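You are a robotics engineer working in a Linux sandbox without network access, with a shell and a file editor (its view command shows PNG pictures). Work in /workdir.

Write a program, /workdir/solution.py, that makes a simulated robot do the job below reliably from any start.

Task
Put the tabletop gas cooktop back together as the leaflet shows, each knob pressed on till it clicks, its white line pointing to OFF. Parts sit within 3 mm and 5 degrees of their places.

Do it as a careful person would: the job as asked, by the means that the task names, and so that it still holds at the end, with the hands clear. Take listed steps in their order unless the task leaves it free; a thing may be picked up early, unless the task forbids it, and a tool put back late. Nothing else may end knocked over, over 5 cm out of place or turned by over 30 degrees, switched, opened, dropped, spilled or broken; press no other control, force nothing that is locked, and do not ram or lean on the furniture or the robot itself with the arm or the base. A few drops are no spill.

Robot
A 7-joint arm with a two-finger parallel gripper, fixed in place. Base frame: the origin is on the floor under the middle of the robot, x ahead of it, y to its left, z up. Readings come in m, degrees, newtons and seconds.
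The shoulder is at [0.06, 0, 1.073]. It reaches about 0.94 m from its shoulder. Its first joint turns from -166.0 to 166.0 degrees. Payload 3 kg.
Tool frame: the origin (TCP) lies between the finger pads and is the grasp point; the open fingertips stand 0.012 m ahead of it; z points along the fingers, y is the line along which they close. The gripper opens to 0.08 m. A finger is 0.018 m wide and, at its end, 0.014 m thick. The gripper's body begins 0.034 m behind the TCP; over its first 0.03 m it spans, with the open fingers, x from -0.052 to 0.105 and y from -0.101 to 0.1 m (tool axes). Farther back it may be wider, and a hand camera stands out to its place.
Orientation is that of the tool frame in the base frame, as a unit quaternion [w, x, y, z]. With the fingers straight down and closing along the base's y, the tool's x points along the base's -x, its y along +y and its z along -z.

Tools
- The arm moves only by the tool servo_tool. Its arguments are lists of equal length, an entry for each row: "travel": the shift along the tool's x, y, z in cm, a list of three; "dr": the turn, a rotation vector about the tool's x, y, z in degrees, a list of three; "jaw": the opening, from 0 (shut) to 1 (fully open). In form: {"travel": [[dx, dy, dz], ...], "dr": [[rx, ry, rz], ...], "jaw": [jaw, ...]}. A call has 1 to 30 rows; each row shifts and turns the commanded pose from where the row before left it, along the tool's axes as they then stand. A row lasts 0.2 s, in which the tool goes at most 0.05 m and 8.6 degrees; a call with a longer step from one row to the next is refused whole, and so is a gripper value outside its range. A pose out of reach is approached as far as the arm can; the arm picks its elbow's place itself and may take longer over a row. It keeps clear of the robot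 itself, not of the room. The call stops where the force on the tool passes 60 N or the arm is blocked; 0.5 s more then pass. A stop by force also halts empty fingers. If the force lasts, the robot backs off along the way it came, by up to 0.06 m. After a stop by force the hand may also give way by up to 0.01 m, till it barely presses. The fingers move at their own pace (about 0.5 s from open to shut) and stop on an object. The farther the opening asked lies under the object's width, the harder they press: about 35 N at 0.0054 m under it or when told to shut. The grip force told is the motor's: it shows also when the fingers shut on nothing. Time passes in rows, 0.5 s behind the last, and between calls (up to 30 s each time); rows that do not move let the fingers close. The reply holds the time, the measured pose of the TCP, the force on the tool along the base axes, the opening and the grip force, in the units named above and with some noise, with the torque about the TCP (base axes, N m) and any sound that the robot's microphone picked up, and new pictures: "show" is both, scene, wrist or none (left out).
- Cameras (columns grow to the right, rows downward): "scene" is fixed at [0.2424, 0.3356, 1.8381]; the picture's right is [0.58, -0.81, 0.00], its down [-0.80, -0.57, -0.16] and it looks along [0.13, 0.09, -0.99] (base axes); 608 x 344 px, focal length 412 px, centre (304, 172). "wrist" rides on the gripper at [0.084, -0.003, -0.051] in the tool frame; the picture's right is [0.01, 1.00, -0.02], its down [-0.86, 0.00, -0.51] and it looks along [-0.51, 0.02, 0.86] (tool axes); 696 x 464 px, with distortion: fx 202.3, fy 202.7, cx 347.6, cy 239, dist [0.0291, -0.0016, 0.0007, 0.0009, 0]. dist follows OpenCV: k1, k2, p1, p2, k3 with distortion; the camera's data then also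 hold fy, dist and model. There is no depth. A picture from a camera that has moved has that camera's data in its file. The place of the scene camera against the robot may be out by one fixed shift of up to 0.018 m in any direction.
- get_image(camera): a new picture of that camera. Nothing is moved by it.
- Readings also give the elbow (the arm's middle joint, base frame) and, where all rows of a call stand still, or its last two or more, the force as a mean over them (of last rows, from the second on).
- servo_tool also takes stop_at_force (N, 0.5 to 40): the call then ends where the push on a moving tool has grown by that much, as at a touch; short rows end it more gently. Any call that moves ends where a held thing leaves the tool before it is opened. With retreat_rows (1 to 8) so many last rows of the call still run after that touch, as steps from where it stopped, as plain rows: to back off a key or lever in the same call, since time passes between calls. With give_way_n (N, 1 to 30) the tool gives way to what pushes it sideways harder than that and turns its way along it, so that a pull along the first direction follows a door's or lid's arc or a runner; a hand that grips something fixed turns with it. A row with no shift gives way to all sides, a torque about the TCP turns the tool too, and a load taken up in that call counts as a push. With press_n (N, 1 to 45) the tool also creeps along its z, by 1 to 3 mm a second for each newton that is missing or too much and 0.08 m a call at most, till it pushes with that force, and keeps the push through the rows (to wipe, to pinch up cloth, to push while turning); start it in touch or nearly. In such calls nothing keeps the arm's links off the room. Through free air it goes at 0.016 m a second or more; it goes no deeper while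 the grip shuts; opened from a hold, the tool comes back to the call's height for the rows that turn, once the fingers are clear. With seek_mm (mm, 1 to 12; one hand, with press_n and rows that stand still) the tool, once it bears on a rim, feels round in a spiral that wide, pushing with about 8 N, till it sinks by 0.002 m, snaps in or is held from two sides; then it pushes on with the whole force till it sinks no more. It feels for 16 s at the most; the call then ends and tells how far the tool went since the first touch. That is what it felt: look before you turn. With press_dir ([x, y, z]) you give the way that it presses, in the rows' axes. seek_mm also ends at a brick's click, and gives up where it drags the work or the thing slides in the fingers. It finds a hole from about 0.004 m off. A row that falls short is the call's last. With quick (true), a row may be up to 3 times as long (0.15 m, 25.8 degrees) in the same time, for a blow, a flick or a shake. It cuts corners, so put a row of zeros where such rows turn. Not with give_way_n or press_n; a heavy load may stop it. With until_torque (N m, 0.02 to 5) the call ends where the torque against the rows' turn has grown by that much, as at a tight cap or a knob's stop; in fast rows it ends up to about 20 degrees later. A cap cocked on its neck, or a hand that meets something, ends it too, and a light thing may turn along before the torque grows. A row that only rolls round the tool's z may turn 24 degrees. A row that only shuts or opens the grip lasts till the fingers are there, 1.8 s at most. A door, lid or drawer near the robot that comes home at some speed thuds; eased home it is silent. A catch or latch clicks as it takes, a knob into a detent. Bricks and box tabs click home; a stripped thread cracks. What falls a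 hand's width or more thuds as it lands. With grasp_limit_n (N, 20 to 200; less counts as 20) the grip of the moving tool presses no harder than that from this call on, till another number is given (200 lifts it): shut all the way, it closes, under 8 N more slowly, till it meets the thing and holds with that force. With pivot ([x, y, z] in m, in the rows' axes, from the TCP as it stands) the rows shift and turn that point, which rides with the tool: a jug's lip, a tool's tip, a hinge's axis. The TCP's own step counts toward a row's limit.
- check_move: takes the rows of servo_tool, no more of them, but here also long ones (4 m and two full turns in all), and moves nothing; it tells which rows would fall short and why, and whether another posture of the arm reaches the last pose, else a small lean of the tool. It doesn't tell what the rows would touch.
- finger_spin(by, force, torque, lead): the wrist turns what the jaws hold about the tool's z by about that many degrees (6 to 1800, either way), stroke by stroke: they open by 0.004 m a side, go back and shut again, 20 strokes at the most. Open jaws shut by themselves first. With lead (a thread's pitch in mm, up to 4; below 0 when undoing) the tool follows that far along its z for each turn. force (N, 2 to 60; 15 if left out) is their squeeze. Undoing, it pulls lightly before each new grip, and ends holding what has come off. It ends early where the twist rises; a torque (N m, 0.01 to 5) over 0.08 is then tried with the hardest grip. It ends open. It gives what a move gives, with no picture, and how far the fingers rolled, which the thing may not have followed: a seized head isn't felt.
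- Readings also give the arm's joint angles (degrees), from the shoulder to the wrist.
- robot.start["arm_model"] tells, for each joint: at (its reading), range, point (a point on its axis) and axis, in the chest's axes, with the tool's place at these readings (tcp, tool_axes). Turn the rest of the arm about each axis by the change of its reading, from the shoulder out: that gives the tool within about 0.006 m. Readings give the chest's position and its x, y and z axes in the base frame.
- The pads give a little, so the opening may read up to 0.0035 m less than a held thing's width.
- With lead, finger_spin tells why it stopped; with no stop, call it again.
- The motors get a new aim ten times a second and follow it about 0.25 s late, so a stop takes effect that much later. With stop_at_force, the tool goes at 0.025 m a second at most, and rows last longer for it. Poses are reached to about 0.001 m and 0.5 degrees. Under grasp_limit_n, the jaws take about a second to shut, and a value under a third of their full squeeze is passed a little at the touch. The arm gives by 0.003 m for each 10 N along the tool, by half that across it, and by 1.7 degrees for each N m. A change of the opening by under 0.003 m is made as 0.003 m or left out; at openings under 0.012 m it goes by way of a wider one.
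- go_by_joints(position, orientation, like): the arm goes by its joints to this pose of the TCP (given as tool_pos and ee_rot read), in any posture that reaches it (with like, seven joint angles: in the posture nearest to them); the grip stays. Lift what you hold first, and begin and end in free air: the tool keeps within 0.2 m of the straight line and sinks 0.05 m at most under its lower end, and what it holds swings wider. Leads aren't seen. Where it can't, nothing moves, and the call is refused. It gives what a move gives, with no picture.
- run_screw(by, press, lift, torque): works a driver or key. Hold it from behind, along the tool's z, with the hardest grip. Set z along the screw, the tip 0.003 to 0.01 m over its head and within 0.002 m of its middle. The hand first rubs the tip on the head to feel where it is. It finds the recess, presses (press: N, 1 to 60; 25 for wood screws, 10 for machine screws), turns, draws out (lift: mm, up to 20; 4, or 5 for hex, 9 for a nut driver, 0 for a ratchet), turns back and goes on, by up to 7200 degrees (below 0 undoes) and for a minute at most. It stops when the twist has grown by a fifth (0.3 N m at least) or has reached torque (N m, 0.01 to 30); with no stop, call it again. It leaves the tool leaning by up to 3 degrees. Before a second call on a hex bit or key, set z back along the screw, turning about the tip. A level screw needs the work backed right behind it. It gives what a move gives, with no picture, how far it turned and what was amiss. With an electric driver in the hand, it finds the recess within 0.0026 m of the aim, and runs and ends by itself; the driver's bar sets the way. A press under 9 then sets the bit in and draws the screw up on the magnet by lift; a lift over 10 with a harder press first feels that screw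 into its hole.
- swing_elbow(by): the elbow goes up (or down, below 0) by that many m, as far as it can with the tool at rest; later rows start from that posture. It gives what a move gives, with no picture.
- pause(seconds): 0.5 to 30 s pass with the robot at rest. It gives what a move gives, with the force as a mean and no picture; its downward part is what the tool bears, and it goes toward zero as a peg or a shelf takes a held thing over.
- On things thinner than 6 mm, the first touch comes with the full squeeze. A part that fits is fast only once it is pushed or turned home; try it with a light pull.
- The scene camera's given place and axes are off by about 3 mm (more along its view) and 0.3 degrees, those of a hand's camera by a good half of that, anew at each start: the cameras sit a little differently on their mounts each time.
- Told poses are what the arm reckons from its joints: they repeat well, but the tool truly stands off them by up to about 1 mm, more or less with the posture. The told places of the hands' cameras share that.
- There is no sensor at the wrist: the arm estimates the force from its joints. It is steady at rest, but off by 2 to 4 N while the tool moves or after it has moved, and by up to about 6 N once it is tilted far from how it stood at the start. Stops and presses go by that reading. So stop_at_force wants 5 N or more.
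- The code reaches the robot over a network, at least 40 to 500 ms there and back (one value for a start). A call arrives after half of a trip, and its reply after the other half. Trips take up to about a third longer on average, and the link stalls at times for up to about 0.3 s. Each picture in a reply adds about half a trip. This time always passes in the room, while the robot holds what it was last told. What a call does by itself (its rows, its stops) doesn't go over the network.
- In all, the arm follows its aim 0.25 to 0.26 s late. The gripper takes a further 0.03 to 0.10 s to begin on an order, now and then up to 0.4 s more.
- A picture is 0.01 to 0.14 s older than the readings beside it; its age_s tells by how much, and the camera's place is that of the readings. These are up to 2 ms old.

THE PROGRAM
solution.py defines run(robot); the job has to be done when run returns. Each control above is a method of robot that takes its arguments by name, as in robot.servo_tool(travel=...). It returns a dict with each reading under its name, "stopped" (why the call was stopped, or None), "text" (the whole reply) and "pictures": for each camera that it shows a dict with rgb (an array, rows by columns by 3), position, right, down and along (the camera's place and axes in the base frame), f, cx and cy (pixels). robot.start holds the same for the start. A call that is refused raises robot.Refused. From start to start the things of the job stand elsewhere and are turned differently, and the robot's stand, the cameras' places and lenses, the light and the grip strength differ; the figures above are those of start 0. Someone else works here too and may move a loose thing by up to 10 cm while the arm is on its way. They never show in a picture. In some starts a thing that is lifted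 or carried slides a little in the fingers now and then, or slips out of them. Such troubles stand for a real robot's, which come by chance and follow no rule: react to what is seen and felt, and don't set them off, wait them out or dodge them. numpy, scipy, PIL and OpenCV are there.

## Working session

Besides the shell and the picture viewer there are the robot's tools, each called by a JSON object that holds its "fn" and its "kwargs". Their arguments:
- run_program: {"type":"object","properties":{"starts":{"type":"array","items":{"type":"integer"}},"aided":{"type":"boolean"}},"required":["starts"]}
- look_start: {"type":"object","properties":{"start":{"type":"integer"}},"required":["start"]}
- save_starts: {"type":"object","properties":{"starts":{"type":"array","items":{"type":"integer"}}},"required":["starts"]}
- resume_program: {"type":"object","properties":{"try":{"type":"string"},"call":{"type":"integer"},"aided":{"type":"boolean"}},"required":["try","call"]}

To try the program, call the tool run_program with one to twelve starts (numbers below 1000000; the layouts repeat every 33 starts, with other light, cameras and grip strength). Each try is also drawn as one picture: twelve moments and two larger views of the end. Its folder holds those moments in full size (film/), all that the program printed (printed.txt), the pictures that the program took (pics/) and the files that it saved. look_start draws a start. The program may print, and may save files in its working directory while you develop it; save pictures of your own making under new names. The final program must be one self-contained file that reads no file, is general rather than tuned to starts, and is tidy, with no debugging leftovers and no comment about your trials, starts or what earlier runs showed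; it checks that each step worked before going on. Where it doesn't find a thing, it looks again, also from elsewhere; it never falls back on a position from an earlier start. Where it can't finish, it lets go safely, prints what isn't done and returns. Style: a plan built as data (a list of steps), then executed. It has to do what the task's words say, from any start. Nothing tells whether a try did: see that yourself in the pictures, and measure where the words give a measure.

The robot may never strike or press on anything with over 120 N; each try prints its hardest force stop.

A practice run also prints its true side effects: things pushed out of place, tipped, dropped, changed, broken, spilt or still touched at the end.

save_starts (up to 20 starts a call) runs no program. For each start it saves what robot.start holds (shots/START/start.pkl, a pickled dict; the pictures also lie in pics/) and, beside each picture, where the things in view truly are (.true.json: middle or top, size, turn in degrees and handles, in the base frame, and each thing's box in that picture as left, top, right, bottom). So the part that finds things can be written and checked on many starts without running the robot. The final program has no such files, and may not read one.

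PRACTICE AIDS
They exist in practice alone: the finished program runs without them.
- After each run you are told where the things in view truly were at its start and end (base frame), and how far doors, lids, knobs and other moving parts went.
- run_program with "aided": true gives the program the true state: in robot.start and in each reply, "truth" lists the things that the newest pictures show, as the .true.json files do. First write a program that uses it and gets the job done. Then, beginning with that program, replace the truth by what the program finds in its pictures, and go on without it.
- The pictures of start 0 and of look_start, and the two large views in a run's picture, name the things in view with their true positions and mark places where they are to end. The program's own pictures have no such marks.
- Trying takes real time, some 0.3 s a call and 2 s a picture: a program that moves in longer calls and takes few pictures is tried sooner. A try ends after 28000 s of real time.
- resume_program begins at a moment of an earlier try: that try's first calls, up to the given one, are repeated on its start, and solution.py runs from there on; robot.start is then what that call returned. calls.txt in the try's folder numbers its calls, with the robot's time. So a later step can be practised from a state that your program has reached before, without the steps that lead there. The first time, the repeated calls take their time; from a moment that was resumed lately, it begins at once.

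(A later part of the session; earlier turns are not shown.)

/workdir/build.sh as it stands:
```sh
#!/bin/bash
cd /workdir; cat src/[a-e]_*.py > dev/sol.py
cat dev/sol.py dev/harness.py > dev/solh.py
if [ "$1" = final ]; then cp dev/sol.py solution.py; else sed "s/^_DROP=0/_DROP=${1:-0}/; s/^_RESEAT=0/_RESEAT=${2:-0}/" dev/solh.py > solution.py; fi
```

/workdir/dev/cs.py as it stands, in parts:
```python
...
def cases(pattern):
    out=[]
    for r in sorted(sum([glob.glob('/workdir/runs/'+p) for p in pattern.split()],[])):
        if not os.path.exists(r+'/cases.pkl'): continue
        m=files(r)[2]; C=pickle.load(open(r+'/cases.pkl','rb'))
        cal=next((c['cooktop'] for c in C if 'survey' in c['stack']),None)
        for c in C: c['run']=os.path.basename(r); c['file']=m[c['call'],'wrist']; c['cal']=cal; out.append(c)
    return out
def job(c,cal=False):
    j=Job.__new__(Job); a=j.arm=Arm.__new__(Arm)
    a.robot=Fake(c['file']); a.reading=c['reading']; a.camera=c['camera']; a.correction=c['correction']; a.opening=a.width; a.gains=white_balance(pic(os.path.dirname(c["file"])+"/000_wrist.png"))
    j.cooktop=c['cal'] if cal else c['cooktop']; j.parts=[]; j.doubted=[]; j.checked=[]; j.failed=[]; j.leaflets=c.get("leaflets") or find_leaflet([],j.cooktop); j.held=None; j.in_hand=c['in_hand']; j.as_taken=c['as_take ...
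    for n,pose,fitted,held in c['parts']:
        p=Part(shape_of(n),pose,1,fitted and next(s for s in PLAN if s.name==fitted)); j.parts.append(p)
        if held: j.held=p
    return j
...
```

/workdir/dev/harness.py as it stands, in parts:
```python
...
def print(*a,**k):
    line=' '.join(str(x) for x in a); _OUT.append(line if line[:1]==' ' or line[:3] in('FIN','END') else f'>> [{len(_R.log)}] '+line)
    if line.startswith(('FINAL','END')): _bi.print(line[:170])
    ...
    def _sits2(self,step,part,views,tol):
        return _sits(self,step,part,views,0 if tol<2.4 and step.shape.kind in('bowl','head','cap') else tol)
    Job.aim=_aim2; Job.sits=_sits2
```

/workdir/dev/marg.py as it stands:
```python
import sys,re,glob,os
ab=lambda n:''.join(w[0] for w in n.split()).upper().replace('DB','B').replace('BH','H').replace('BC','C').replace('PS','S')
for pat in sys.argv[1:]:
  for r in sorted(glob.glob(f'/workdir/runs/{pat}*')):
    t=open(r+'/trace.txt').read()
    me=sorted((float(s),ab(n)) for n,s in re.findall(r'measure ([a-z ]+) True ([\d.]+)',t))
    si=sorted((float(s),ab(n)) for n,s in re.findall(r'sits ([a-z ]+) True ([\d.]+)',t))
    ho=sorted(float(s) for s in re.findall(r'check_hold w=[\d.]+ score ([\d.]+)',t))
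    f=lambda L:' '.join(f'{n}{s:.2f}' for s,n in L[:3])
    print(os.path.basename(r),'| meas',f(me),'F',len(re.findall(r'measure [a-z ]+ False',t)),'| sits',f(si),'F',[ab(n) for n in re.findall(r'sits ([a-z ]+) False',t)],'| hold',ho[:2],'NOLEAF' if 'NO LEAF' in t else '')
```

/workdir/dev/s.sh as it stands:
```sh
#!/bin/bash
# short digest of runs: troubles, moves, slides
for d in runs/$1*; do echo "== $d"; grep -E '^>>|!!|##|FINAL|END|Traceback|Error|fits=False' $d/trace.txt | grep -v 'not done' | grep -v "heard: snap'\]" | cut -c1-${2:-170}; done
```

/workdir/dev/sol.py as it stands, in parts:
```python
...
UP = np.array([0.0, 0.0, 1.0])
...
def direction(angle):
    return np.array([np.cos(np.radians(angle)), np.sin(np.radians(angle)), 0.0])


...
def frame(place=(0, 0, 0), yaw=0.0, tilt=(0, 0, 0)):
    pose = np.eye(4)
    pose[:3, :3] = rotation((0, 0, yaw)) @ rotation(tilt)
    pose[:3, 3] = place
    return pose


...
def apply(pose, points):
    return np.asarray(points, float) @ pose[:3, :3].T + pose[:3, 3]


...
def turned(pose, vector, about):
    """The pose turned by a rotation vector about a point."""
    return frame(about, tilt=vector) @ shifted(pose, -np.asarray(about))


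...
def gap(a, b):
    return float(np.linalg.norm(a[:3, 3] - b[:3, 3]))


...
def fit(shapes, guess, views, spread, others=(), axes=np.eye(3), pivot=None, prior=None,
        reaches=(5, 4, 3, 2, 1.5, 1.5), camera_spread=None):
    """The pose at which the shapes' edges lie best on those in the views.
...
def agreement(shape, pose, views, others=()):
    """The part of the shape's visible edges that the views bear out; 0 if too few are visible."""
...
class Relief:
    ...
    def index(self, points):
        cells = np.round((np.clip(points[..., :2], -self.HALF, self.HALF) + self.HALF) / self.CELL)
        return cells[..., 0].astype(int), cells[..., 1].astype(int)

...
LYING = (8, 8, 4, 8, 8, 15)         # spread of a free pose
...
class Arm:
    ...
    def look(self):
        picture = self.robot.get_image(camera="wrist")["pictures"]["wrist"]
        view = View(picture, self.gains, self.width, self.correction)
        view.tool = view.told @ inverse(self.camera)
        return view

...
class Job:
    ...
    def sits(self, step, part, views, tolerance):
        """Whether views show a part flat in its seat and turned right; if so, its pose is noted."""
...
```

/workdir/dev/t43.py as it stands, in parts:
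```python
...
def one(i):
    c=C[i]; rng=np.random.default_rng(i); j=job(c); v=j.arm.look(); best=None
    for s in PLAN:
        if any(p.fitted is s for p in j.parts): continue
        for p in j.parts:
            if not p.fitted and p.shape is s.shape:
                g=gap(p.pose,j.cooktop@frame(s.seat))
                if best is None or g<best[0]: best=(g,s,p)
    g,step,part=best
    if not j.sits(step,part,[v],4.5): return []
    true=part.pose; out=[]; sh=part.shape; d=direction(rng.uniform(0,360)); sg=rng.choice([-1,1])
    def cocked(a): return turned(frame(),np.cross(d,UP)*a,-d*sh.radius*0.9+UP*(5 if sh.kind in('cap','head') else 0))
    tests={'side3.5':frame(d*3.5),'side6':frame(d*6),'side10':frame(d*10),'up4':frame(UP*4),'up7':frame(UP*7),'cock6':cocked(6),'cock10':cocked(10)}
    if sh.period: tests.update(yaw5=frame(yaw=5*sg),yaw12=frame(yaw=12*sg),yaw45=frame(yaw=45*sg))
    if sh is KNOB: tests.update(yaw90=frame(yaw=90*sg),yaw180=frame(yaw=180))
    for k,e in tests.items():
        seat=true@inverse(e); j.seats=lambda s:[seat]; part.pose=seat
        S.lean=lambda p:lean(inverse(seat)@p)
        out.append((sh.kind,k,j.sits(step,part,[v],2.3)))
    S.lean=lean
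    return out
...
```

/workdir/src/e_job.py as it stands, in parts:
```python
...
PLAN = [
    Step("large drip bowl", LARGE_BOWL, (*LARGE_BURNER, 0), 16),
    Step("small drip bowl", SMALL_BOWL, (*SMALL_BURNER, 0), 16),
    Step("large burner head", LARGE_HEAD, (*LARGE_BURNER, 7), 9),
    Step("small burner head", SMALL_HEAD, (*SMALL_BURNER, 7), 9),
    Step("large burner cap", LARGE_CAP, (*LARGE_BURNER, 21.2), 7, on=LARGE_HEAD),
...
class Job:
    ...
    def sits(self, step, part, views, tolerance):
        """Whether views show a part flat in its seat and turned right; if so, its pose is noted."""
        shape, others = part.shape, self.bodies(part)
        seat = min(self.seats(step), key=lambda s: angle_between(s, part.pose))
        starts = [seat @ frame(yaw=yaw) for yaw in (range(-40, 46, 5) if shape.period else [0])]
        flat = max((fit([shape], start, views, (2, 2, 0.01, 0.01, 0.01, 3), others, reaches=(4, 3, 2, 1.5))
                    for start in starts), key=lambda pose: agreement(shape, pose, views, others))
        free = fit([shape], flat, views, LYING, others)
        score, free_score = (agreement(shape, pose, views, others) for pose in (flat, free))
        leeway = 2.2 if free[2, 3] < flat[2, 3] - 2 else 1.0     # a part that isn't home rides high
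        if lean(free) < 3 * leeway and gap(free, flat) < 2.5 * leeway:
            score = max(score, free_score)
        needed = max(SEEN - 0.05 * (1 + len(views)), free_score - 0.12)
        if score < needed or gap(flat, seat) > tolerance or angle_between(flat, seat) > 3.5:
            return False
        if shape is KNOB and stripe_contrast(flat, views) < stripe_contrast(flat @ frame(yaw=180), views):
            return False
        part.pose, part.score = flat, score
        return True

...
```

```bash
cd /workdir/dev && python - <<'EOF'
s=open('t43.py').read()
a=s.index("    tests={"); b=s.index("    for k,e in tests")
s=s[:a]+"""    ang={'cap':6.7,'head':11,'support':7.5,'bowl':10,'knob':8}[sh.kind]
    assert apply(cocked(ang),d*sh.radius)[2]>2
    tests={}
    for rep in range(3):
        d=direction(rng.uniform(0,360))
        for side in (2.5,4,7): tests[f'perch{side}',rep]=frame(d*side)@cocked(ang)
"""+s[b:]
s=s.replace("out.append((sh.kind,k,j.sits(step,part,[v],2.3)))","out.append((sh.kind,k[0],j.sits(step,part,[v],2.3)))")
open('t44.py','w').write(s)
EOF
OMP_NUM_THREADS=1 python t44.py
```

```text
bowl perch2.5:0/72 perch4:0/72 perch7:0/72
head perch2.5:7/72 perch4:6/72 perch7:0/72
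cap perch2.5:24/75 perch4:0/75 perch7:0/75
support perch2.5:21/144 perch4:10/144 perch7:0/144
knob perch2.5:1/72 perch4:0/72 perch7:0/72
```

```bash
cd /workdir && python - <<'EOF'
p='src/e_job.py'; s=open(p).read()
a=s.index("        starts = [seat @ frame(yaw=yaw) for yaw in (range(-40"); b=s.index("        leeway = 2.2")
s=s[:a]+'''
        def best_fit(starts, spread):
            fits = [fit([shape], start, views, spread, others, reaches=(4, 3, 2, 1.5)) for start in starts]
            return max(((agreement(shape, pose, views, others), pose) for pose in fits), key=lambda f: f[0])

        turns = [seat @ frame(yaw=yaw) for yaw in (range(-40, 46, 5) if shape.period else [0])]
        score, flat = best_fit(turns, (2, 2, 0.01, 0.01, 0.01, 3))
        cocked = [flat @ turned(frame(3 * side), 8 * np.cross(side, UP), -shape.radius * side)
                  for side in map(direction, range(0, 360, 30))]
        free_score, free = best_fit([flat] + cocked, LYING)
'''+s[b:]
open(p,'w').write(s)
EOF
./build.sh; sed -n '/def sits/,/def prepare/p' src/e_job.py; cd dev;  OMP_NUM_THREADS=1 python t44.py; OMP_NUM_THREADS=1 python t40.py | grep -v support
```

```text
    def sits(self, step, part, views, tolerance):
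        """Whether views show a part flat in its seat and turned right; if so, its pose is noted."""
        shape, others = part.shape, self.bodies(part)
        seat = min(self.seats(step), key=lambda s: angle_between(s, part.pose))

        def best_fit(starts, spread):
            fits = [fit([shape], start, views, spread, others, reaches=(4, 3, 2, 1.5)) for start in starts]
            return max(((agreement(shape, pose, views, others), pose) for pose in fits), key=lambda f: f[0])

        turns = [seat @ frame(yaw=yaw) for yaw in (range(-40, 46, 5) if shape.period else [0])]
        score, flat = best_fit(turns, (2, 2, 0.01, 0.01, 0.01, 3))
        cocked = [flat @ turned(frame(3 * side), 8 * np.cross(side, UP), -shape.radius * side)
                  for side in map(direction, range(0, 360, 30))]
        free_score, free = best_fit([flat] + cocked, LYING)
        leeway = 2.2 if free[2, 3] < flat[2, 3] - 2 else 1.0     # a part that isn't home rides high
        if lean(free) < 3 * leeway and gap(free, flat) < 2.5 * leeway:
            score = max(score, free_score)
        needed = max(SEEN - 0.05 * (1 + len(views)), free_score - 0.12)
        if score < needed or gap(flat, seat) > tolerance or angle_between(flat, seat) > 3.5:
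            return False
        if shape is KNOB and stripe_contrast(flat, views) < stripe_contrast(flat @ frame(yaw=180), views):
            return False
        part.pose, part.score = flat, score
        return True

    def confirm(self, step, part):
        """Looks whether a part sits in its place, from other sides if in doubt."""
        views, part.fitted = [], None
        tolerance = min(2.3 + 0.8 * self.checked.count(step), 4.5)  # later, the view's error is allowed for
        self.checked.append(step)
        for turn, allowed in ((0, 3), (60, 1.5), (-60, 3)):
            views.append(self.look_at(apply(self.cooktop, step.seat), turn, 140 + part.shape.radius))
            self.follow_cooktop(views[-1], allowed)
            if self.sits(step, part, views, tolerance):
                part.fitted = step
                return
        if not step.clicks:
            raise Trouble("it doesn't sit in its place")
        part.fitted = step      # pulling it off again could lift the cooktop
        print(f"{step.name}: it has clicked, but isn't seen to sit right")

    # ------------------------------------------------------------------ the steps

    def prepare(self):
bowl perch2.5:0/72 perch4:0/72 perch7:0/72
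head perch2.5:0/72 perch4:0/72 perch7:0/72
cap perch2.5:16/72 perch4:0/72 perch7:0/72
support perch2.5:0/144 perch4:0/144 perch7:0/144
knob perch2.5:1/72 perch4:0/72 perch7:0/72
840
036_start102 146 large burner cap False 0.74 0.90 5.56 3.28 -2.29 0.52 - -
036_start106 156 small burner cap False 0.63 0.65 2.91 3.92 -3.24 1.03 - -
043_start105 102 large burner head False 0.33 0.76 0.34 2.66 0.37 1.00 3.92 0.00
043_start237 69 small drip bowl True 1.00 0.99 0.62 0.16 -0.16 1.00 3.15 0.00
046_start218 206 large burner cap False 0.77 0.85 4.71 4.34 -3.25 0.49 1.38 0.00
046_start247 246 large burner cap False 0.80 0.91 5.50 2.87 -2.06 2.03 0.72 0.00
046_start281 73 small drip bowl False 0.94 0.94 0.67 0.29 0.13 2.36 2.89 0.00
046_start281 177 large burner cap False 0.62 0.67 3.92 1.21 -1.06 0.16 0.77 0.00
047_start334 164 large burner cap False 0.85 0.96 6.07 1.38 -0.92 0.49 2.00 0.00
047_start348 253 small burner cap False 0.75 0.87 3.01 2.84 -2.37 0.41 1.00 0.00
048_start406 162 small burner cap False 0.71 0.82 1.79 3.29 -2.35 0.70 1.17 0.00
048_start410 118 small burner head False 0.86 0.87 0.30 1.05 0.90 2.58 1.12 0.00
049_start442 153 large burner cap False 0.74 0.89 4.99 3.54 -2.65 0.76 0.63 0.00
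050_start442 89 large burner head False 0.73 0.73 0.21 0.20 -0.18 3.95 3.67 0.00
```

```bash
cd /workdir && python - <<'EOF'
p='src/e_job.py'; s=open(p).read()
def sub(a,b):
    global s
    assert s.count(a)==1,a; s=s.replace(a,b)
sub("def sits(self, step, part, views, tolerance):","def sits(self, step, part, views, lenience):")
sub("free_score - 0.12)","free_score - 0.12 * lenience)")
sub("gap(flat, seat) > tolerance or","gap(flat, seat) > 2.3 * lenience or")
sub("""        tolerance = min(2.3 + 0.8 * self.checked.count(step), 4.5)  # later, the view's error is allowed for
""","""        lenience = min(1 + self.checked.count(step) / 3, 2)     # later looks allow for the views' error
""")
sub("self.sits(step, part, views, tolerance):","self.sits(step, part, views, lenience):")
open(p,'w').write(s)
h=open('dev/harness.py').read().replace("0 if tol<2.4 and","0 if tol<1.1 and"); open('dev/harness.py','w').write(h)
EOF
./build.sh; cd dev; sed -i 's/,2\.3)/,1)/; s/,4\.5)/,2)/' t40.py t43.py t44.py; cat > t45.py <<'EOF'
from cs import *
from multiprocessing import Pool
C=[c for c in cases('055* 036* 04[3-9]* 050*') if 'confirm' in c['stack'] and c['stack'][0]=='look_at']
G=[]
for c in C:
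    key=[f for _,_,f,_ in c['parts']]
    if G and G[-1][-1]['run']==c['run'] and c['call']-G[-1][-1]['call']<16 and [f for _,_,f,_ in G[-1][-1]['parts']]==key: G[-1].append(c)
    else: G.append([c])
G=[g for g in G if len(g)>1]
def one(i):
    g=G[i]; views=[job(c).arm.look() for c in g]; out=[]
    for n in range(1,len(g)+1):
      for len_ in (1,2):
        j=job(g[n-1])
        _,step,part=min(((gap(p.pose,j.cooktop@frame(s.seat)),s,p) for s in PLAN if not any(p.fitted is s for p in j.parts) for p in j.parts if not p.fitted and p.shape is s.shape),key=lambda b:b[0])
        ok=j.sits(step,part,views[:n],len_); out.append('%.2f'%part.score if ok else '----')
      out.append('|')
    return g[0]['run'],g[0]['call'],step.name,' '.join(out)
if __name__=='__main__':
    with Pool() as p: R=p.map(one,range(len(G)))
    for r in sorted(R,key=lambda r:r[2]): print(*r)
EOF
OMP_NUM_THREADS=1 python t45.py
```

```text
036_start102 146 large burner cap ---- 0.74 | 0.82 0.82 |
043_start236 137 large burner cap 0.85 0.85 | 0.81 0.81 |
046_start206 185 large burner cap 0.88 0.88 | 0.83 0.83 |
046_start218 204 large burner cap 0.94 0.94 | 0.79 0.79 |
046_start247 244 large burner cap 0.90 0.90 | 0.82 0.82 |
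047_start334 162 large burner cap 0.86 0.86 | 0.80 0.80 |
048_start398 132 large burner cap 0.88 0.88 | 0.83 0.83 |
049_start442 149 large burner cap 0.87 0.87 | ---- 0.59 | ---- 0.55 |
049_start442 175 large burner cap 0.89 0.89 | ---- 0.66 | 0.79 0.79 |
049_start451 133 large burner cap 0.92 0.92 | 0.71 0.71 |
055_start32 257 large burner cap 0.68 0.68 | 0.74 0.74 | 0.76 0.76 |
055_start56 237 large burner cap 0.83 0.83 | 0.86 0.86 | 0.84 0.84 |
055_start59 240 large burner cap 0.81 0.81 | 0.83 0.83 | 0.81 0.81 |
055_start62 240 large burner cap 0.79 0.79 | 0.85 0.85 | 0.87 0.87 |
055_start32 151 large burner head ---- 0.73 | ---- 0.71 | 0.72 0.72 |
055_start56 141 large burner head 0.86 0.86 | 0.85 0.85 | 0.86 0.86 |
055_start59 144 large burner head 0.84 0.84 | 0.84 0.84 | 0.83 0.83 |
055_start62 143 large burner head 0.86 0.86 | 0.86 0.86 | 0.85 0.85 |
055_start32 44 large drip bowl 1.00 1.00 | 0.94 0.94 | 0.89 0.89 |
055_start56 43 large drip bowl 1.00 1.00 | 0.99 0.99 | 0.95 0.95 |
055_start59 44 large drip bowl 0.98 0.98 | 0.99 0.99 | 0.96 0.96 |
055_start62 44 large drip bowl 0.99 0.99 | 0.96 0.96 | 0.96 0.96 |
055_start32 354 large pan support ---- ---- | ---- ---- | ---- ---- |
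055_start56 331 large pan support ---- ---- | ---- ---- | ---- ---- |
055_start59 333 large pan support ---- ---- | ---- ---- | ---- ---- |
055_start62 335 large pan support ---- ---- | ---- ---- | ---- ---- |
036_start106 156 small burner cap ---- 0.63 | 0.72 0.72 |
045_start243 207 small burner cap 0.73 0.73 | 0.71 0.71 |
055_start32 305 small burner cap ---- 0.61 | 0.72 0.72 | 0.72 0.72 |
055_start56 284 small burner cap 0.90 0.90 | 0.89 0.89 | 0.88 0.88 |
055_start59 287 small burner cap 0.90 0.90 | 0.85 0.85 | 0.83 0.83 |
055_start62 287 small burner cap 0.92 0.92 | 0.88 0.88 | 0.90 0.90 |
055_start32 209 small burner head 0.70 0.70 | 0.71 0.71 | 0.71 0.71 |
055_start56 190 small burner head 0.84 0.84 | 0.81 0.81 | 0.83 0.83 |
055_start59 192 small burner head 0.81 0.81 | 0.79 0.79 | 0.80 0.80 |
055_start62 192 small burner head 0.88 0.88 | 0.86 0.86 | 0.85 0.85 |
055_start32 103 small drip bowl 0.99 0.99 | 0.94 0.94 | 0.90 0.90 |
055_start56 92 small drip bowl 0.96 0.96 | 0.98 0.98 | 0.96 0.96 |
055_start59 94 small drip bowl 0.95 0.95 | 0.96 0.96 | 0.97 0.97 |
055_start62 94 small drip bowl 0.97 0.97 | 0.97 0.97 | 0.98 0.98 |
055_start32 404 small pan support ---- ---- | ---- ---- | ---- ---- |
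055_start56 380 small pan support ---- ---- | ---- ---- | ---- ---- |
055_start59 383 small pan support ---- ---- | ---- ---- | ---- ---- |
055_start62 384 small pan support ---- ---- | ---- ---- | ---- ---- |
```

```bash
cd /workdir/dev && cat > pv.py <<'EOF'
import sys,glob,cv2,numpy as np
r=glob.glob('/workdir/runs/'+sys.argv[1])[0]; a,b=int(sys.argv[2]),int(sys.argv[3])
F=sorted(glob.glob(r+'/pics/*_wrist.png'))
calls=[0]+[int(l.split()[0]) for l in open(r+'/calls.txt') if 'get_image' in l][1:]
I=[]
for c,f in zip(calls,F):
    if a<=c<=b:
        im=cv2.resize(cv2.imread(f)[::-1,::-1][20:340,130:570],(330,240),interpolation=cv2.INTER_AREA).copy(); cv2.putText(im,str(c),(5,20),0,0.6,(0,0,255),2); I.append(im)
I+=[I[0]*0]*(-len(I)%4)
cv2.imwrite('/tmp/a.png',np.vstack([np.hstack(I[k:k+4]) for k in range(0,len(I),4)]))
EOF
python pv.py 052_start23 132 160
```

```text
(no output)
```

View /tmp/a.png

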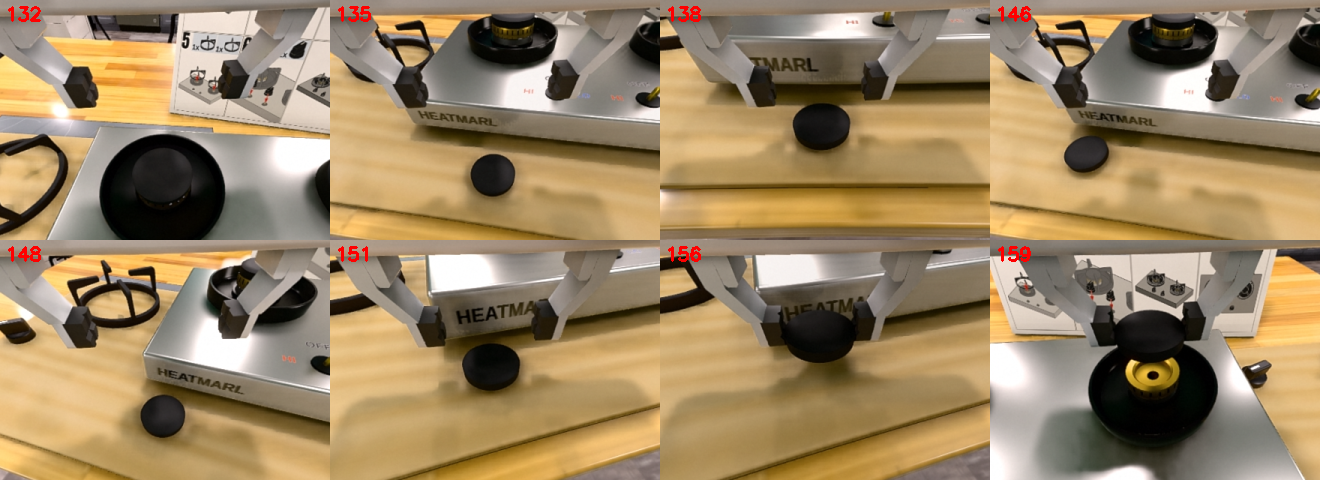

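{"fn": "run_program", "kwargs": {"starts": [89,90,91,92,93,94,95,96,97,98], "aided": true}}

```text
start 89: the program ran to its end; ended at 411 s after 267 calls; force stops 0; side effects: none; picture: runs/056_start89/film.png
truly, at the start (base frame, m): large drip bowl middle [0.437, 0.407, 0.755], turned -78.0 degrees; large burner head middle [0.408, 0.268, 0.756], turned -152.0 degrees; large burner cap middle [0.482, 0.044, 0.753], turned 137.0 degrees; large pan support middle [0.609, 0.453, 0.772], turned -78.0 degrees; small drip bowl middle [0.537, -0.196, 0.755], turned 4.0 degrees; small burner head middle [0.477, -0.053, 0.756], turned 128.0 degrees; small burner cap middle [0.444, 0.189, 0.753], turned 91.0 degrees; small pan support middle [0.768, -0.278, 0.772], turned -30.0 degrees; cooktop knob middle [0.46, 0.519, 0.759], turned 52.0 degrees; cooktop knob middle [0.752, -0.105, 0.759], turned 32.0 degrees
truly, at the end (base frame, m): large drip bowl middle [0.641, 0.235, 0.805], turned -110.0 degrees; large burner head middle [0.641, 0.235, 0.813], turned -170.0 degrees; large burner cap middle [0.641, 0.235, 0.824], turned 145.0 degrees; large pan support middle [0.641, 0.235, 0.822], turned -78.0 degrees; small drip bowl middle [0.686, 0.018, 0.805], turned 33.0 degrees; small burner head middle [0.686, 0.02, 0.813], turned 143.0 degrees; small burner cap middle [0.685, 0.019, 0.824], turned 77.0 degrees; small pan support middle [0.686, 0.019, 0.822], turned -78.0 degrees; cooktop knob middle [0.556, 0.064, 0.811], turned -78.0 degrees; cooktop knob middle [0.538, 0.152, 0.811], turned -78.0 degrees; tabletop gas cooktop middle [0.637, 0.127, 0.779], turned -78.0 degrees; cooktop board middle [0.592, 0.117, 0.742], turned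 -78.0 degrees
FINAL OK 0.2/0 1.5/0 0.2/0 0.5/0 0.2/-1 1.2/-1 0.2/0/y0 0.5/0/y0 0.2/-0/y0 0.3/-0/y0 clicks 2
END cpu 41 calls 267 t 411 fmax 6

start 90: the program ran to its end; ended at 585 s after 312 calls; force stops 0; side effects: none; picture: runs/056_start90/film.png
truly, at the start (base frame, m): large drip bowl middle [0.183, 0.569, 0.767], turned -42.0 degrees; large burner head middle [0.446, 0.274, 0.768], turned 2.0 degrees; large burner cap middle [0.228, 0.445, 0.766], turned 70.0 degrees; large pan support middle [0.295, 0.706, 0.784], turned -42.0 degrees; small drip bowl middle [0.634, 0.144, 0.767], turned 139.0 degrees; small burner head middle [0.333, 0.386, 0.768], turned 30.0 degrees; small burner cap middle [0.559, 0.196, 0.766], turned 6.0 degrees; small pan support middle [0.849, 0.225, 0.784], turned 63.0 degrees; cooktop knob middle [0.174, 0.772, 0.768], turned -122.0 degrees; cooktop knob middle [0.705, 0.054, 0.771], turned -103.0 degrees; cooktop board middle [0.478, 0.425, 0.754], turned -42.0 degrees; tabletop gas cooktop middle [0.509, 0.459, 0.791], turned -42.0 degrees
truly, at the end (base frame, m): large drip bowl middle [0.449, 0.549, 0.817], turned -71.0 degrees; large burner head middle [0.45, 0.55, 0.825], turned 98.0 degrees; large burner cap middle [0.45, 0.55, 0.837], turned 80.0 degrees; large pan support middle [0.45, 0.549, 0.834], turned -42.0 degrees; small drip bowl middle [0.612, 0.401, 0.817], turned 156.0 degrees; small burner head middle [0.613, 0.401, 0.825], turned 6.0 degrees; small burner cap middle [0.613, 0.401, 0.837], turned -27.0 degrees; small pan support middle [0.612, 0.402, 0.834], turned 48.0 degrees; cooktop knob middle [0.481, 0.361, 0.823], turned -42.0 degrees; cooktop knob middle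 [0.414, 0.422, 0.823], turned -42.0 degrees; tabletop gas cooktop middle [0.51, 0.459, 0.791], turned -42.0 degrees; cooktop board middle [0.479, 0.425, 0.754], turned -42.0 degrees
FINAL OK 0.9/-0 0.7/-0 1.1/-0 0.3/-0 1.1/-0 0.3/-0 0.2/-0/y0 1.2/-0/y0 1.3/-1/y0 0.7/-1/y0 clicks 2
END cpu 77 calls 312 t 584 fmax 46

start 91: the program ran to its end; ended at 448 s after 282 calls; force stops 0; side effects: none; picture: runs/056_start91/film.png
truly, at the start (base frame, m): large drip bowl middle [0.09, 0.664, 0.76], turned -38.0 degrees; large burner head middle [0.358, 0.405, 0.761], turned 123.0 degrees; large burner cap middle [0.147, 0.556, 0.759], turned -173.0 degrees; large pan support middle [0.19, 0.81, 0.777], turned -38.0 degrees; small drip bowl middle [0.611, 0.3, 0.76], turned 76.0 degrees; small burner head middle [0.415, 0.354, 0.761], turned 177.0 degrees; small burner cap middle [0.266, 0.5, 0.759], turned 115.0 degrees; small pan support middle [0.782, 0.406, 0.777], turned 169.0 degrees; cooktop knob middle [-0.015, 0.716, 0.764], turned -116.0 degrees; cooktop knob middle [0.668, 0.232, 0.764], turned 128.0 degrees; tabletop gas cooktop middle [0.423, 0.579, 0.784], turned -38.0 degrees; cooktop board middle [0.395, 0.543, 0.747], turned -38.0 degrees
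truly, at the end (base frame, m): large drip bowl middle [0.356, 0.664, 0.81], turned -61.0 degrees; large burner head middle [0.357, 0.663, 0.818], turned -145.0 degrees; large burner cap middle [0.356, 0.664, 0.83], turned -169.0 degrees; large pan support middle [0.356, 0.664, 0.827], turned -38.0 degrees; small drip bowl middle [0.53, 0.528, 0.81], turned 99.0 degrees; small burner head middle [0.53, 0.528, 0.818], turned 179.0 degrees; small burner cap middle [0.529, 0.528, 0.83], turned 104.0 degrees; small pan support middle [0.53, 0.528, 0.827], turned 142.0 degrees; cooktop knob middle [0.331, 0.534, 0.816], turned -38.0 degrees; cooktop knob middle [0.402, 0.479, 0.816], turned -38.0 degrees; tabletop gas cooktop middle [0.423, 0.579, 0.784], turned -38.0 degrees; cooktop board middle [0.395, 0.542, 0.747], turned -38.0 degrees; cooktop leaflet middle [0.66, 0.737, 0.876], turned -35.0 degrees
FINAL OK 0.7/-0 1.6/-0 2.1/-0 1.6/-0 0.7/-0 1.1/-0 0.7/-0/y-0 1.6/-0/y-0 1.0/-1/y-0 1.0/-1/y-0 clicks 2
END cpu 48 calls 282 t 447 fmax 47

start 92: the program ran to its end; ended at 387 s after 282 calls; force stops 0; side effects: none; picture: runs/056_start92/film.png
truly, at the start (base frame, m): large drip bowl middle [0.37, 0.596, 0.76], turned -56.0 degrees; large burner head middle [0.549, 0.253, 0.761], turned 98.0 degrees; large burner cap middle [0.386, 0.436, 0.758], turned 152.0 degrees; large pan support middle [0.511, 0.704, 0.777], turned -56.0 degrees; small drip bowl middle [0.729, 0.0, 0.76], turned -161.0 degrees; small burner head middle [0.476, 0.393, 0.761], turned 179.0 degrees; small burner cap middle [0.604, 0.18, 0.758], turned 44.0 degrees; small pan support middle [0.928, 0.181, 0.777], turned 177.0 degrees; cooktop knob middle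 [0.326, 0.742, 0.761], turned 165.0 degrees; cooktop knob middle [0.742, 0.089, 0.764], turned 56.0 degrees; cooktop board middle [0.624, 0.388, 0.747], turned -56.0 degrees; tabletop gas cooktop middle [0.662, 0.414, 0.784], turned -56.0 degrees
truly, at the end (base frame, m): large drip bowl middle [0.623, 0.515, 0.81], turned -55.0 degrees; large burner head middle [0.624, 0.516, 0.818], turned -158.0 degrees; large burner cap middle [0.625, 0.516, 0.829], turned 163.0 degrees; large pan support middle [0.625, 0.516, 0.827], turned -56.0 degrees; small drip bowl middle [0.749, 0.333, 0.81], turned -141.0 degrees; small burner head middle [0.749, 0.333, 0.818], turned 166.0 degrees; small burner cap middle [0.749, 0.333, 0.829], turned 54.0 degrees; small pan support middle [0.749, 0.333, 0.827], turned 124.0 degrees; cooktop knob middle [0.612, 0.325, 0.816], turned -55.0 degrees; cooktop knob middle [0.561, 0.399, 0.816], turned -56.0 degrees; tabletop gas cooktop middle [0.662, 0.414, 0.784], turned -56.0 degrees; cooktop board middle [0.624, 0.388, 0.747], turned -56.0 degrees
FINAL OK 0.7/-0 1.1/-0 1.1/-0 1.1/-0 1.7/-1 1.1/-1 1.7/-0/y-0 1.1/-0/y-0 0.8/-1/y-0 1.1/-1/y1 clicks 2
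END cpu 49 calls 282 t 387 fmax 13

start 93: the program ran to its end; ended at 404 s after 269 calls; force stops 0; side effects: none; picture: runs/056_start93/film.png
truly, at the start (base frame, m): large drip bowl middle [0.18, 0.632, 0.765], turned -39.0 degrees; large burner head middle [0.429, 0.386, 0.766], turned -32.0 degrees; large burner cap middle [0.258, 0.475, 0.763], turned -127.0 degrees; large pan support middle [0.285, 0.775, 0.782], turned -39.0 degrees; small drip bowl middle [0.65, 0.266, 0.765], turned -5.0 degrees; small burner head middle [0.349, 0.432, 0.766], turned 38.0 degrees; small burner cap middle [0.514, 0.329, 0.763], turned 43.0 degrees; small pan support middle [0.812, 0.378, 0.782], turned 130.0 degrees; cooktop knob middle [0.142, 0.753, 0.769], turned -139.0 degrees; cooktop knob middle [0.764, 0.164, 0.769], turned -75.0 degrees
truly, at the end (base frame, m): large drip bowl middle [0.447, 0.625, 0.815], turned -64.0 degrees; large burner head middle [0.447, 0.626, 0.823], turned 63.0 degrees; large burner cap middle [0.447, 0.625, 0.834], turned -129.0 degrees; large pan support middle [0.447, 0.626, 0.832], turned -39.0 degrees; small drip bowl middle [0.618, 0.486, 0.815], turned 14.0 degrees; small burner head middle [0.617, 0.486, 0.823], turned 12.0 degrees; small burner cap middle [0.618, 0.485, 0.834], turned 64.0 degrees; small pan support middle [0.617, 0.486, 0.832], turned 141.0 degrees; cooktop knob middle [0.419, 0.496, 0.821], turned -39.0 degrees; cooktop knob middle [0.488, 0.439, 0.821], turned -39.0 degrees; tabletop gas cooktop middle [0.512, 0.539, 0.789], turned -39.0 degrees; cooktop board middle [0.482, 0.503, 0.752], turned -39.0 degrees
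FINAL OK 0.5/0 0.7/0 0.6/0 0.3/0 0.5/-1 1.2/-1 0.6/0/y0 0.3/0/y0 0.3/-0/y0 0.4/-0/y0 clicks 2
END cpu 40 calls 269 t 404 fmax 17

start 94: the program ran to its end; ended at 381 s after 280 calls; force stops 0; side effects: none; picture: runs/056_start94/film.png
truly, at the start (base frame, m): large drip bowl middle [0.206, 0.559, 0.755], turned -44.0 degrees; large burner head middle [0.28, 0.422, 0.756], turned -12.0 degrees; large burner cap middle [0.443, 0.291, 0.754], turned -34.0 degrees; large pan support middle [0.322, 0.693, 0.772], turned -44.0 degrees; small drip bowl middle [0.724, 0.042, 0.755], turned -9.0 degrees; small burner head middle [0.491, 0.215, 0.756], turned -126.0 degrees; small burner cap middle [0.353, 0.377, 0.754], turned -14.0 degrees; small pan support middle [0.814, 0.272, 0.772], turned -133.0 degrees; cooktop knob middle [0.166, 0.708, 0.759], turned 10.0 degrees; cooktop knob middle [0.81, 0.097, 0.759], turned 96.0 degrees; tabletop gas cooktop middle [0.529, 0.439, 0.779], turned -44.0 degrees; cooktop board middle [0.497, 0.406, 0.742], turned -44.0 degrees
truly, at the end (base frame, m): large drip bowl middle [0.472, 0.531, 0.805], turned -57.0 degrees; large burner head middle [0.472, 0.531, 0.813], turned 63.0 degrees; large burner cap middle [0.472, 0.531, 0.825], turned -50.0 degrees; large pan support middle [0.472, 0.531, 0.822], turned -44.0 degrees; small drip bowl middle [0.631, 0.378, 0.805], turned 22.0 degrees; small burner head middle [0.63, 0.378, 0.813], turned -113.0 degrees; small burner cap middle [0.63, 0.378, 0.825], turned -49.0 degrees; small pan support middle [0.63, 0.378, 0.822], turned -134.0 degrees; cooktop knob middle [0.433, 0.405, 0.812], turned -44.0 degrees; cooktop knob middle [0.498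, 0.342, 0.812], turned -45.0 degrees; tabletop gas cooktop middle [0.529, 0.44, 0.779], turned -44.0 degrees; cooktop board middle [0.497, 0.407, 0.742], turned -44.0 degrees
FINAL OK 0.3/-1 1.4/-1 0.3/-1 0.4/-1 0.3/-1 0.4/-1 0.3/-1/y0 0.4/-1/y0 0.7/-0/y0 0.8/-0/y-1 clicks 2
END cpu 43 calls 280 t 381 fmax 50

start 95: the program ran to its end; ended at 399 s after 291 calls; force stops 0; side effects: none; picture: runs/056_start95/film.png
truly, at the start (base frame, m): large drip bowl middle [0.633, 0.293, 0.764], turned -92.0 degrees; large burner head middle [0.567, -0.081, 0.765], turned 35.0 degrees; large burner cap middle [0.569, 0.166, 0.763], turned 159.0 degrees; large pan support middle [0.81, 0.297, 0.781], turned -92.0 degrees; small drip bowl middle [0.586, -0.461, 0.764], turned -99.0 degrees; small burner head middle [0.585, 0.01, 0.765], turned 28.0 degrees; small burner cap middle [0.594, -0.155, 0.763], turned -104.0 degrees; small pan support middle [0.849, -0.357, 0.781], turned 51.0 degrees; cooktop knob middle [0.698, 0.398, 0.768], turned -89.0 degrees; cooktop knob middle [0.717, -0.444, 0.768], turned -167.0 degrees
truly, at the end (base frame, m): large drip bowl middle [0.789, 0.077, 0.814], turned -108.0 degrees; large burner head middle [0.79, 0.078, 0.822], turned 137.0 degrees; large burner cap middle [0.789, 0.078, 0.834], turned 157.0 degrees; large pan support middle [0.789, 0.077, 0.831], turned -92.0 degrees; small drip bowl middle [0.781, -0.143, 0.814], turned -72.0 degrees; small burner head middle [0.781, -0.143, 0.822], turned 20.0 degrees; small burner cap middle [0.781, -0.144, 0.834], turned -77.0 degrees; small pan support middle [0.782, -0.142, 0.831], turned 88.0 degrees; cooktop knob middle [0.67, 0.021, 0.82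], turned -92.0 degrees; cooktop knob middle [0.666, -0.068, 0.82], turned -92.0 degrees; tabletop gas cooktop middle [0.76, -0.027, 0.788], turned -92.0 degrees; cooktop board middle [0.714, -0.025, 0.751], turned -92.0 degrees; cooktop leaflet middle [1.045, 0.024, 0.88], turned -87.0 degrees
FINAL OK 0.8/-0 0.9/-0 1.3/0 0.9/0 0.4/0 1.9/0 0.8/0/y0 1.1/0/y0 1.7/-0/y0 0.6/-0/y0 clicks 2
END cpu 43 calls 291 t 398 fmax 42

start 96: the program ran to its end; ended at 390 s after 301 calls; force stops 0; side effects: none; picture: runs/056_start96/film.png
truly, at the start (base frame, m): large drip bowl middle [0.459, 0.478, 0.76], turned -76.0 degrees; large burner head middle [0.518, 0.098, 0.761], turned -49.0 degrees; large burner cap middle [0.424, 0.34, 0.759], turned -136.0 degrees; large pan support middle [0.628, 0.532, 0.777], turned -76.0 degrees; small drip bowl middle [0.62, -0.179, 0.76], turned -74.0 degrees; small burner head middle [0.48, 0.226, 0.761], turned 42.0 degrees; small burner cap middle [0.534, -0.027, 0.759], turned -107.0 degrees; small pan support middle [0.797, -0.141, 0.777], turned -125.0 degrees; cooktop knob middle [0.631, 0.645, 0.764], turned -72.0 degrees; cooktop knob middle [0.707, -0.237, 0.764], turned -68.0 degrees; cooktop board middle [0.627, 0.196, 0.747], turned -76.0 degrees; tabletop gas cooktop middle [0.671, 0.207, 0.784], turned -76.0 degrees
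truly, at the end (base frame, m): large drip bowl middle [0.671, 0.315, 0.81], turned -106.0 degrees; large burner head middle [0.67, 0.316, 0.818], turned 47.0 degrees; large burner cap middle [0.671, 0.316, 0.83], turned -118.0 degrees; large pan support middle [0.671, 0.316, 0.827], turned -75.0 degrees; small drip bowl middle [0.726, 0.102, 0.81], turned -43.0 degrees; small burner head middle [0.725, 0.102, 0.818], turned 28.0 degrees; small burner cap middle [0.725, 0.102, 0.83], turned -89.0 degrees; small pan support middle [0.725, 0.102, 0.827], turned -166.0 degrees; cooktop knob middle [0.571, 0.228, 0.816], turned -76.0 degrees; cooktop knob middle [0.593, 0.141, 0.816], turned -76.0 degrees; tabletop gas cooktop middle [0.671, 0.207, 0.784], turned -76.0 degrees; cooktop board middle [0.627, 0.196, 0.747], turned -76.0 degrees; cooktop leaflet middle [0.955, 0.27, 0.876], turned -74.0 degrees
FINAL OK 0.7/-1 1.6/-1 1.0/-1 0.6/-1 1.2/-0 0.6/-0 1.2/-1/y1 0.6/-1/y-0 0.3/-1/y-0 0.4/-1/y-0 clicks 2
END cpu 45 calls 301 t 390 fmax 26

start 97: the program ran to its end; ended at 458 s after 296 calls; force stops 0; side effects: none; picture: runs/056_start97/film.png
truly, at the start (base frame, m): large drip bowl middle [0.471, 0.513, 0.76], turned -77.0 degrees; large burner head middle [0.515, 0.15, 0.761], turned -110.0 degrees; large burner cap middle [0.465, 0.337, 0.759], turned -172.0 degrees; large pan support middle [0.641, 0.562, 0.777], turned -77.0 degrees; small drip bowl middle [0.606, -0.123, 0.76], turned -180.0 degrees; small burner head middle [0.51, 0.234, 0.761], turned -55.0 degrees; small burner cap middle [0.53, 0.039, 0.759], turned -64.0 degrees; small pan support middle [0.827, -0.059, 0.777], turned 77.0 degrees; cooktop knob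 middle [0.573, 0.646, 0.764], turned -179.0 degrees; cooktop knob middle [0.738, -0.175, 0.764], turned 57.0 degrees
truly, at the end (base frame, m): large drip bowl middle [0.676, 0.344, 0.81], turned -108.0 degrees; large burner head middle [0.677, 0.343, 0.818], turned -115.0 degrees; large burner cap middle [0.677, 0.344, 0.83], turned -131.0 degrees; large pan support middle [0.677, 0.344, 0.827], turned -77.0 degrees; small drip bowl middle [0.725, 0.129, 0.81], turned -152.0 degrees; small burner head middle [0.725, 0.13, 0.818], turned -54.0 degrees; small burner cap middle [0.725, 0.129, 0.83], turned -50.0 degrees; small pan support middle [0.725, 0.13, 0.827], turned 13.0 degrees; cooktop knob middle [0.575, 0.26, 0.816], turned -78.0 degrees; cooktop knob middle [0.595, 0.172, 0.816], turned -78.0 degrees; tabletop gas cooktop middle [0.674, 0.236, 0.784], turned -77.0 degrees; cooktop board middle [0.63, 0.226, 0.747], turned -77.0 degrees
FINAL OK 0.8/-0 0.7/-0 1.3/-0 0.3/-0 0.4/-0 0.7/-0 0.4/-0/y0 0.3/-0/y0 0.2/-1/y-1 0.5/-1/y-1 clicks 2
END cpu 59 calls 296 t 458 fmax 22

start 98: the program ran to its end; ended at 400 s after 289 calls; force stops 0; side effects: none; picture: runs/056_start98/film.png
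truly, at the start (base frame, m): large drip bowl middle [0.533, 0.217, 0.75], turned -96.0 degrees; large burner head middle [0.456, -0.14, 0.751], turned 175.0 degrees; large burner cap middle [0.458, 0.123, 0.749], turned -140.0 degrees; large pan support middle [0.71, 0.208, 0.767], turned -96.0 degrees; small drip bowl middle [0.459, -0.428, 0.75], turned 35.0 degrees; small burner head middle [0.441, -0.311, 0.751], turned 174.0 degrees; small burner cap middle [0.482, 0.009, 0.749], turned -8.0 degrees; small pan support middle [0.686, -0.518, 0.767], turned -99.0 degrees; cooktop knob middle [0.515, 0.355, 0.754], turned 90.0 degrees; cooktop knob middle [0.547, -0.545, 0.754], turned -70.0 degrees; tabletop gas cooktop middle [0.635, -0.111, 0.774], turned -96.0 degrees; cooktop board middle [0.589, -0.106, 0.737], turned -96.0 degrees
truly, at the end (base frame, m): large drip bowl middle [0.673, -0.01, 0.8], turned -117.0 degrees; large burner head middle [0.673, -0.01, 0.808], turned -86.0 degrees; large burner cap middle [0.672, -0.011, 0.82], turned -166.0 degrees; large pan support middle [0.673, -0.011, 0.817], turned -96.0 degrees; small drip bowl middle [0.647, -0.229, 0.8], turned 58.0 degrees; small burner head middle [0.647, -0.229, 0.808], turned 122.0 degrees; small burner cap middle [0.647, -0.229, 0.82], turned -26.0 degrees; small pan support middle [0.647, -0.228, 0.817], turned -97.0 degrees; cooktop knob middle [0.548, -0.056, 0.806], turned -96.0 degrees; cooktop knob middle [0.538, -0.146, 0.806], turned -96.0 degrees; tabletop gas cooktop middle [0.635, -0.111, 0.774], turned -96.0 degrees; cooktop board middle [0.589, -0.106, 0.737], turned -96.0 degrees
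FINAL OK 1.5/1 0.8/1 1.5/1 0.8/1 1.2/1 0.8/1 1.8/1/y1 0.8/1/y-0 0.6/0/y1 1.0/0/y1 clicks 2
END cpu 49 calls 289 t 400 fmax 45
```

```bash
cd /workdir && dev/s.sh 056 180 | grep -v "SLIDE\|^END\|^FINAL"; grep -c "sits.*False" runs/056*/trace.txt; python dev/marg.py 056 | tail -15
```

```text
== runs/056_start89
== runs/056_start90
  [255 t=483 cpu=0.2] choose_grasp w=32 cost 4.8 fits=False at [ 1.5 -0.  27.9] twist -17 tilt 30 slack 13
== runs/056_start91
      [258] ## servo_tool {'press_n': 10, 'seek_mm': 3} ['the tool went since the first touch: [-0.0002, -0.0018, 0.0002]', 'stopped in row 3: it sank and bears again, or is held f
== runs/056_start92
      [32] ## servo_tool {} ['stopped in row 2: the held thing left the tool; the commanded pose is now the measured one'] [-1.0, 0.9, 0.4] 0.0
>> [32] large drip bowl: the arm was stopped: stopped in row 2: the held thing left the tool; the commanded pose is now the measured one
      [232] ## servo_tool {'press_n': 10, 'seek_mm': 3} ['the tool went since the first touch: [-0.0004, -0.0008, 0.0004]', 'stopped in row 3: it sank and bears again, or is held f
== runs/056_start93
      [225] ## servo_tool {'press_n': 10, 'seek_mm': 3} ['the tool went since the first touch: [-0.0003, -0.0007, -0.0103]', 'heard: snap', 'stopped in row 3: it sank and bears aga
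== runs/056_start94
== runs/056_start95
      [194] ## servo_tool {} ['stopped in row 3: the held thing left the tool; the commanded pose is now the measured one'] [0.4, -0.6, 0.5] 0.0
>> [194] small pan support: the arm was stopped: stopped in row 3: the held thing left the tool; the commanded pose is now the measured one
== runs/056_start96
      [71] !!MOVED large burner head [0.518, 0.098, 0.761] 0 -> [0.54, 0.049, 0.761] 0
>> [73] large burner head: it has been moved
  [215 t=287 cpu=0.4] choose_grasp w=13 cost 3.8 fits=False at [-0.  -1.5 27.4] twist -31 tilt 30 slack 11
== runs/056_start97
  [211 t=329 cpu=0.5] choose_grasp w=13 cost 2.0 fits=False at [ 0.   1.  26.9] twist 39 tilt 20 slack 24
== runs/056_start98
      [96] ## servo_tool {} ['stopped in row 4: the held thing left the tool; the commanded pose is now the measured one'] [0.0, 0.9, 0.2] 0.0
>> [96] small burner head: the arm was stopped: stopped in row 4: the held thing left the tool; the commanded pose is now the measured one
runs/056_start89/trace.txt:1
runs/056_start90/trace.txt:0
runs/056_start91/trace.txt:2
runs/056_start92/trace.txt:0
runs/056_start93/trace.txt:0
runs/056_start94/trace.txt:0
runs/056_start95/trace.txt:0
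runs/056_start96/trace.txt:0
runs/056_start97/trace.txt:0
runs/056_start98/trace.txt:1
056_start89 | meas SH0.74 LH0.80 SH0.80 F 0 | sits SC0.81 SH0.83 LH0.84 F ['SC'] | hold [0.62, 0.63] 
056_start90 | meas CK0.71 LH0.75 LH0.78 F 1 | sits LC0.73 SC0.77 LH0.78 F [] | hold [0.43, 0.71] 
056_start91 | meas LH0.75 SH0.75 SB0.78 F 0 | sits LC0.66 SH0.70 LH0.72 F ['LC', 'SC'] | hold [0.54, 0.67] 
056_start92 | meas LB0.74 LS0.76 CK0.78 F 0 | sits SC0.76 LC0.83 LH0.87 F [] | hold [0.71, 0.72] 
056_start93 | meas LH0.79 LH0.80 SH0.80 F 0 | sits LH0.79 SC0.81 LK0.83 F [] | hold [0.75, 0.76] 
056_start94 | meas SH0.70 LH0.73 LH0.78 F 0 | sits SC0.68 SH0.72 LH0.74 F [] | hold [0.62, 0.78] 
056_start95 | meas SB0.64 LH0.77 SS0.79 F 0 | sits LC0.78 LH0.80 SC0.80 F [] | hold [0.53, 0.77] 
056_start96 | meas SH0.77 LH0.78 LH0.78 F 2 | sits LH0.82 LC0.85 LK0.88 F [] | hold [0.74, 0.76] 
056_start97 | meas LH0.76 LH0.80 SH0.83 F 0 | sits LH0.75 SH0.76 SC0.78 F [] | hold [0.75, 0.82] 
056_start98 | meas LH0.77 SH0.77 SH0.79 F 0 | sits LH0.76 SH0.76 SC0.83 F ['SC'] | hold [0.79, 0.8] 
```

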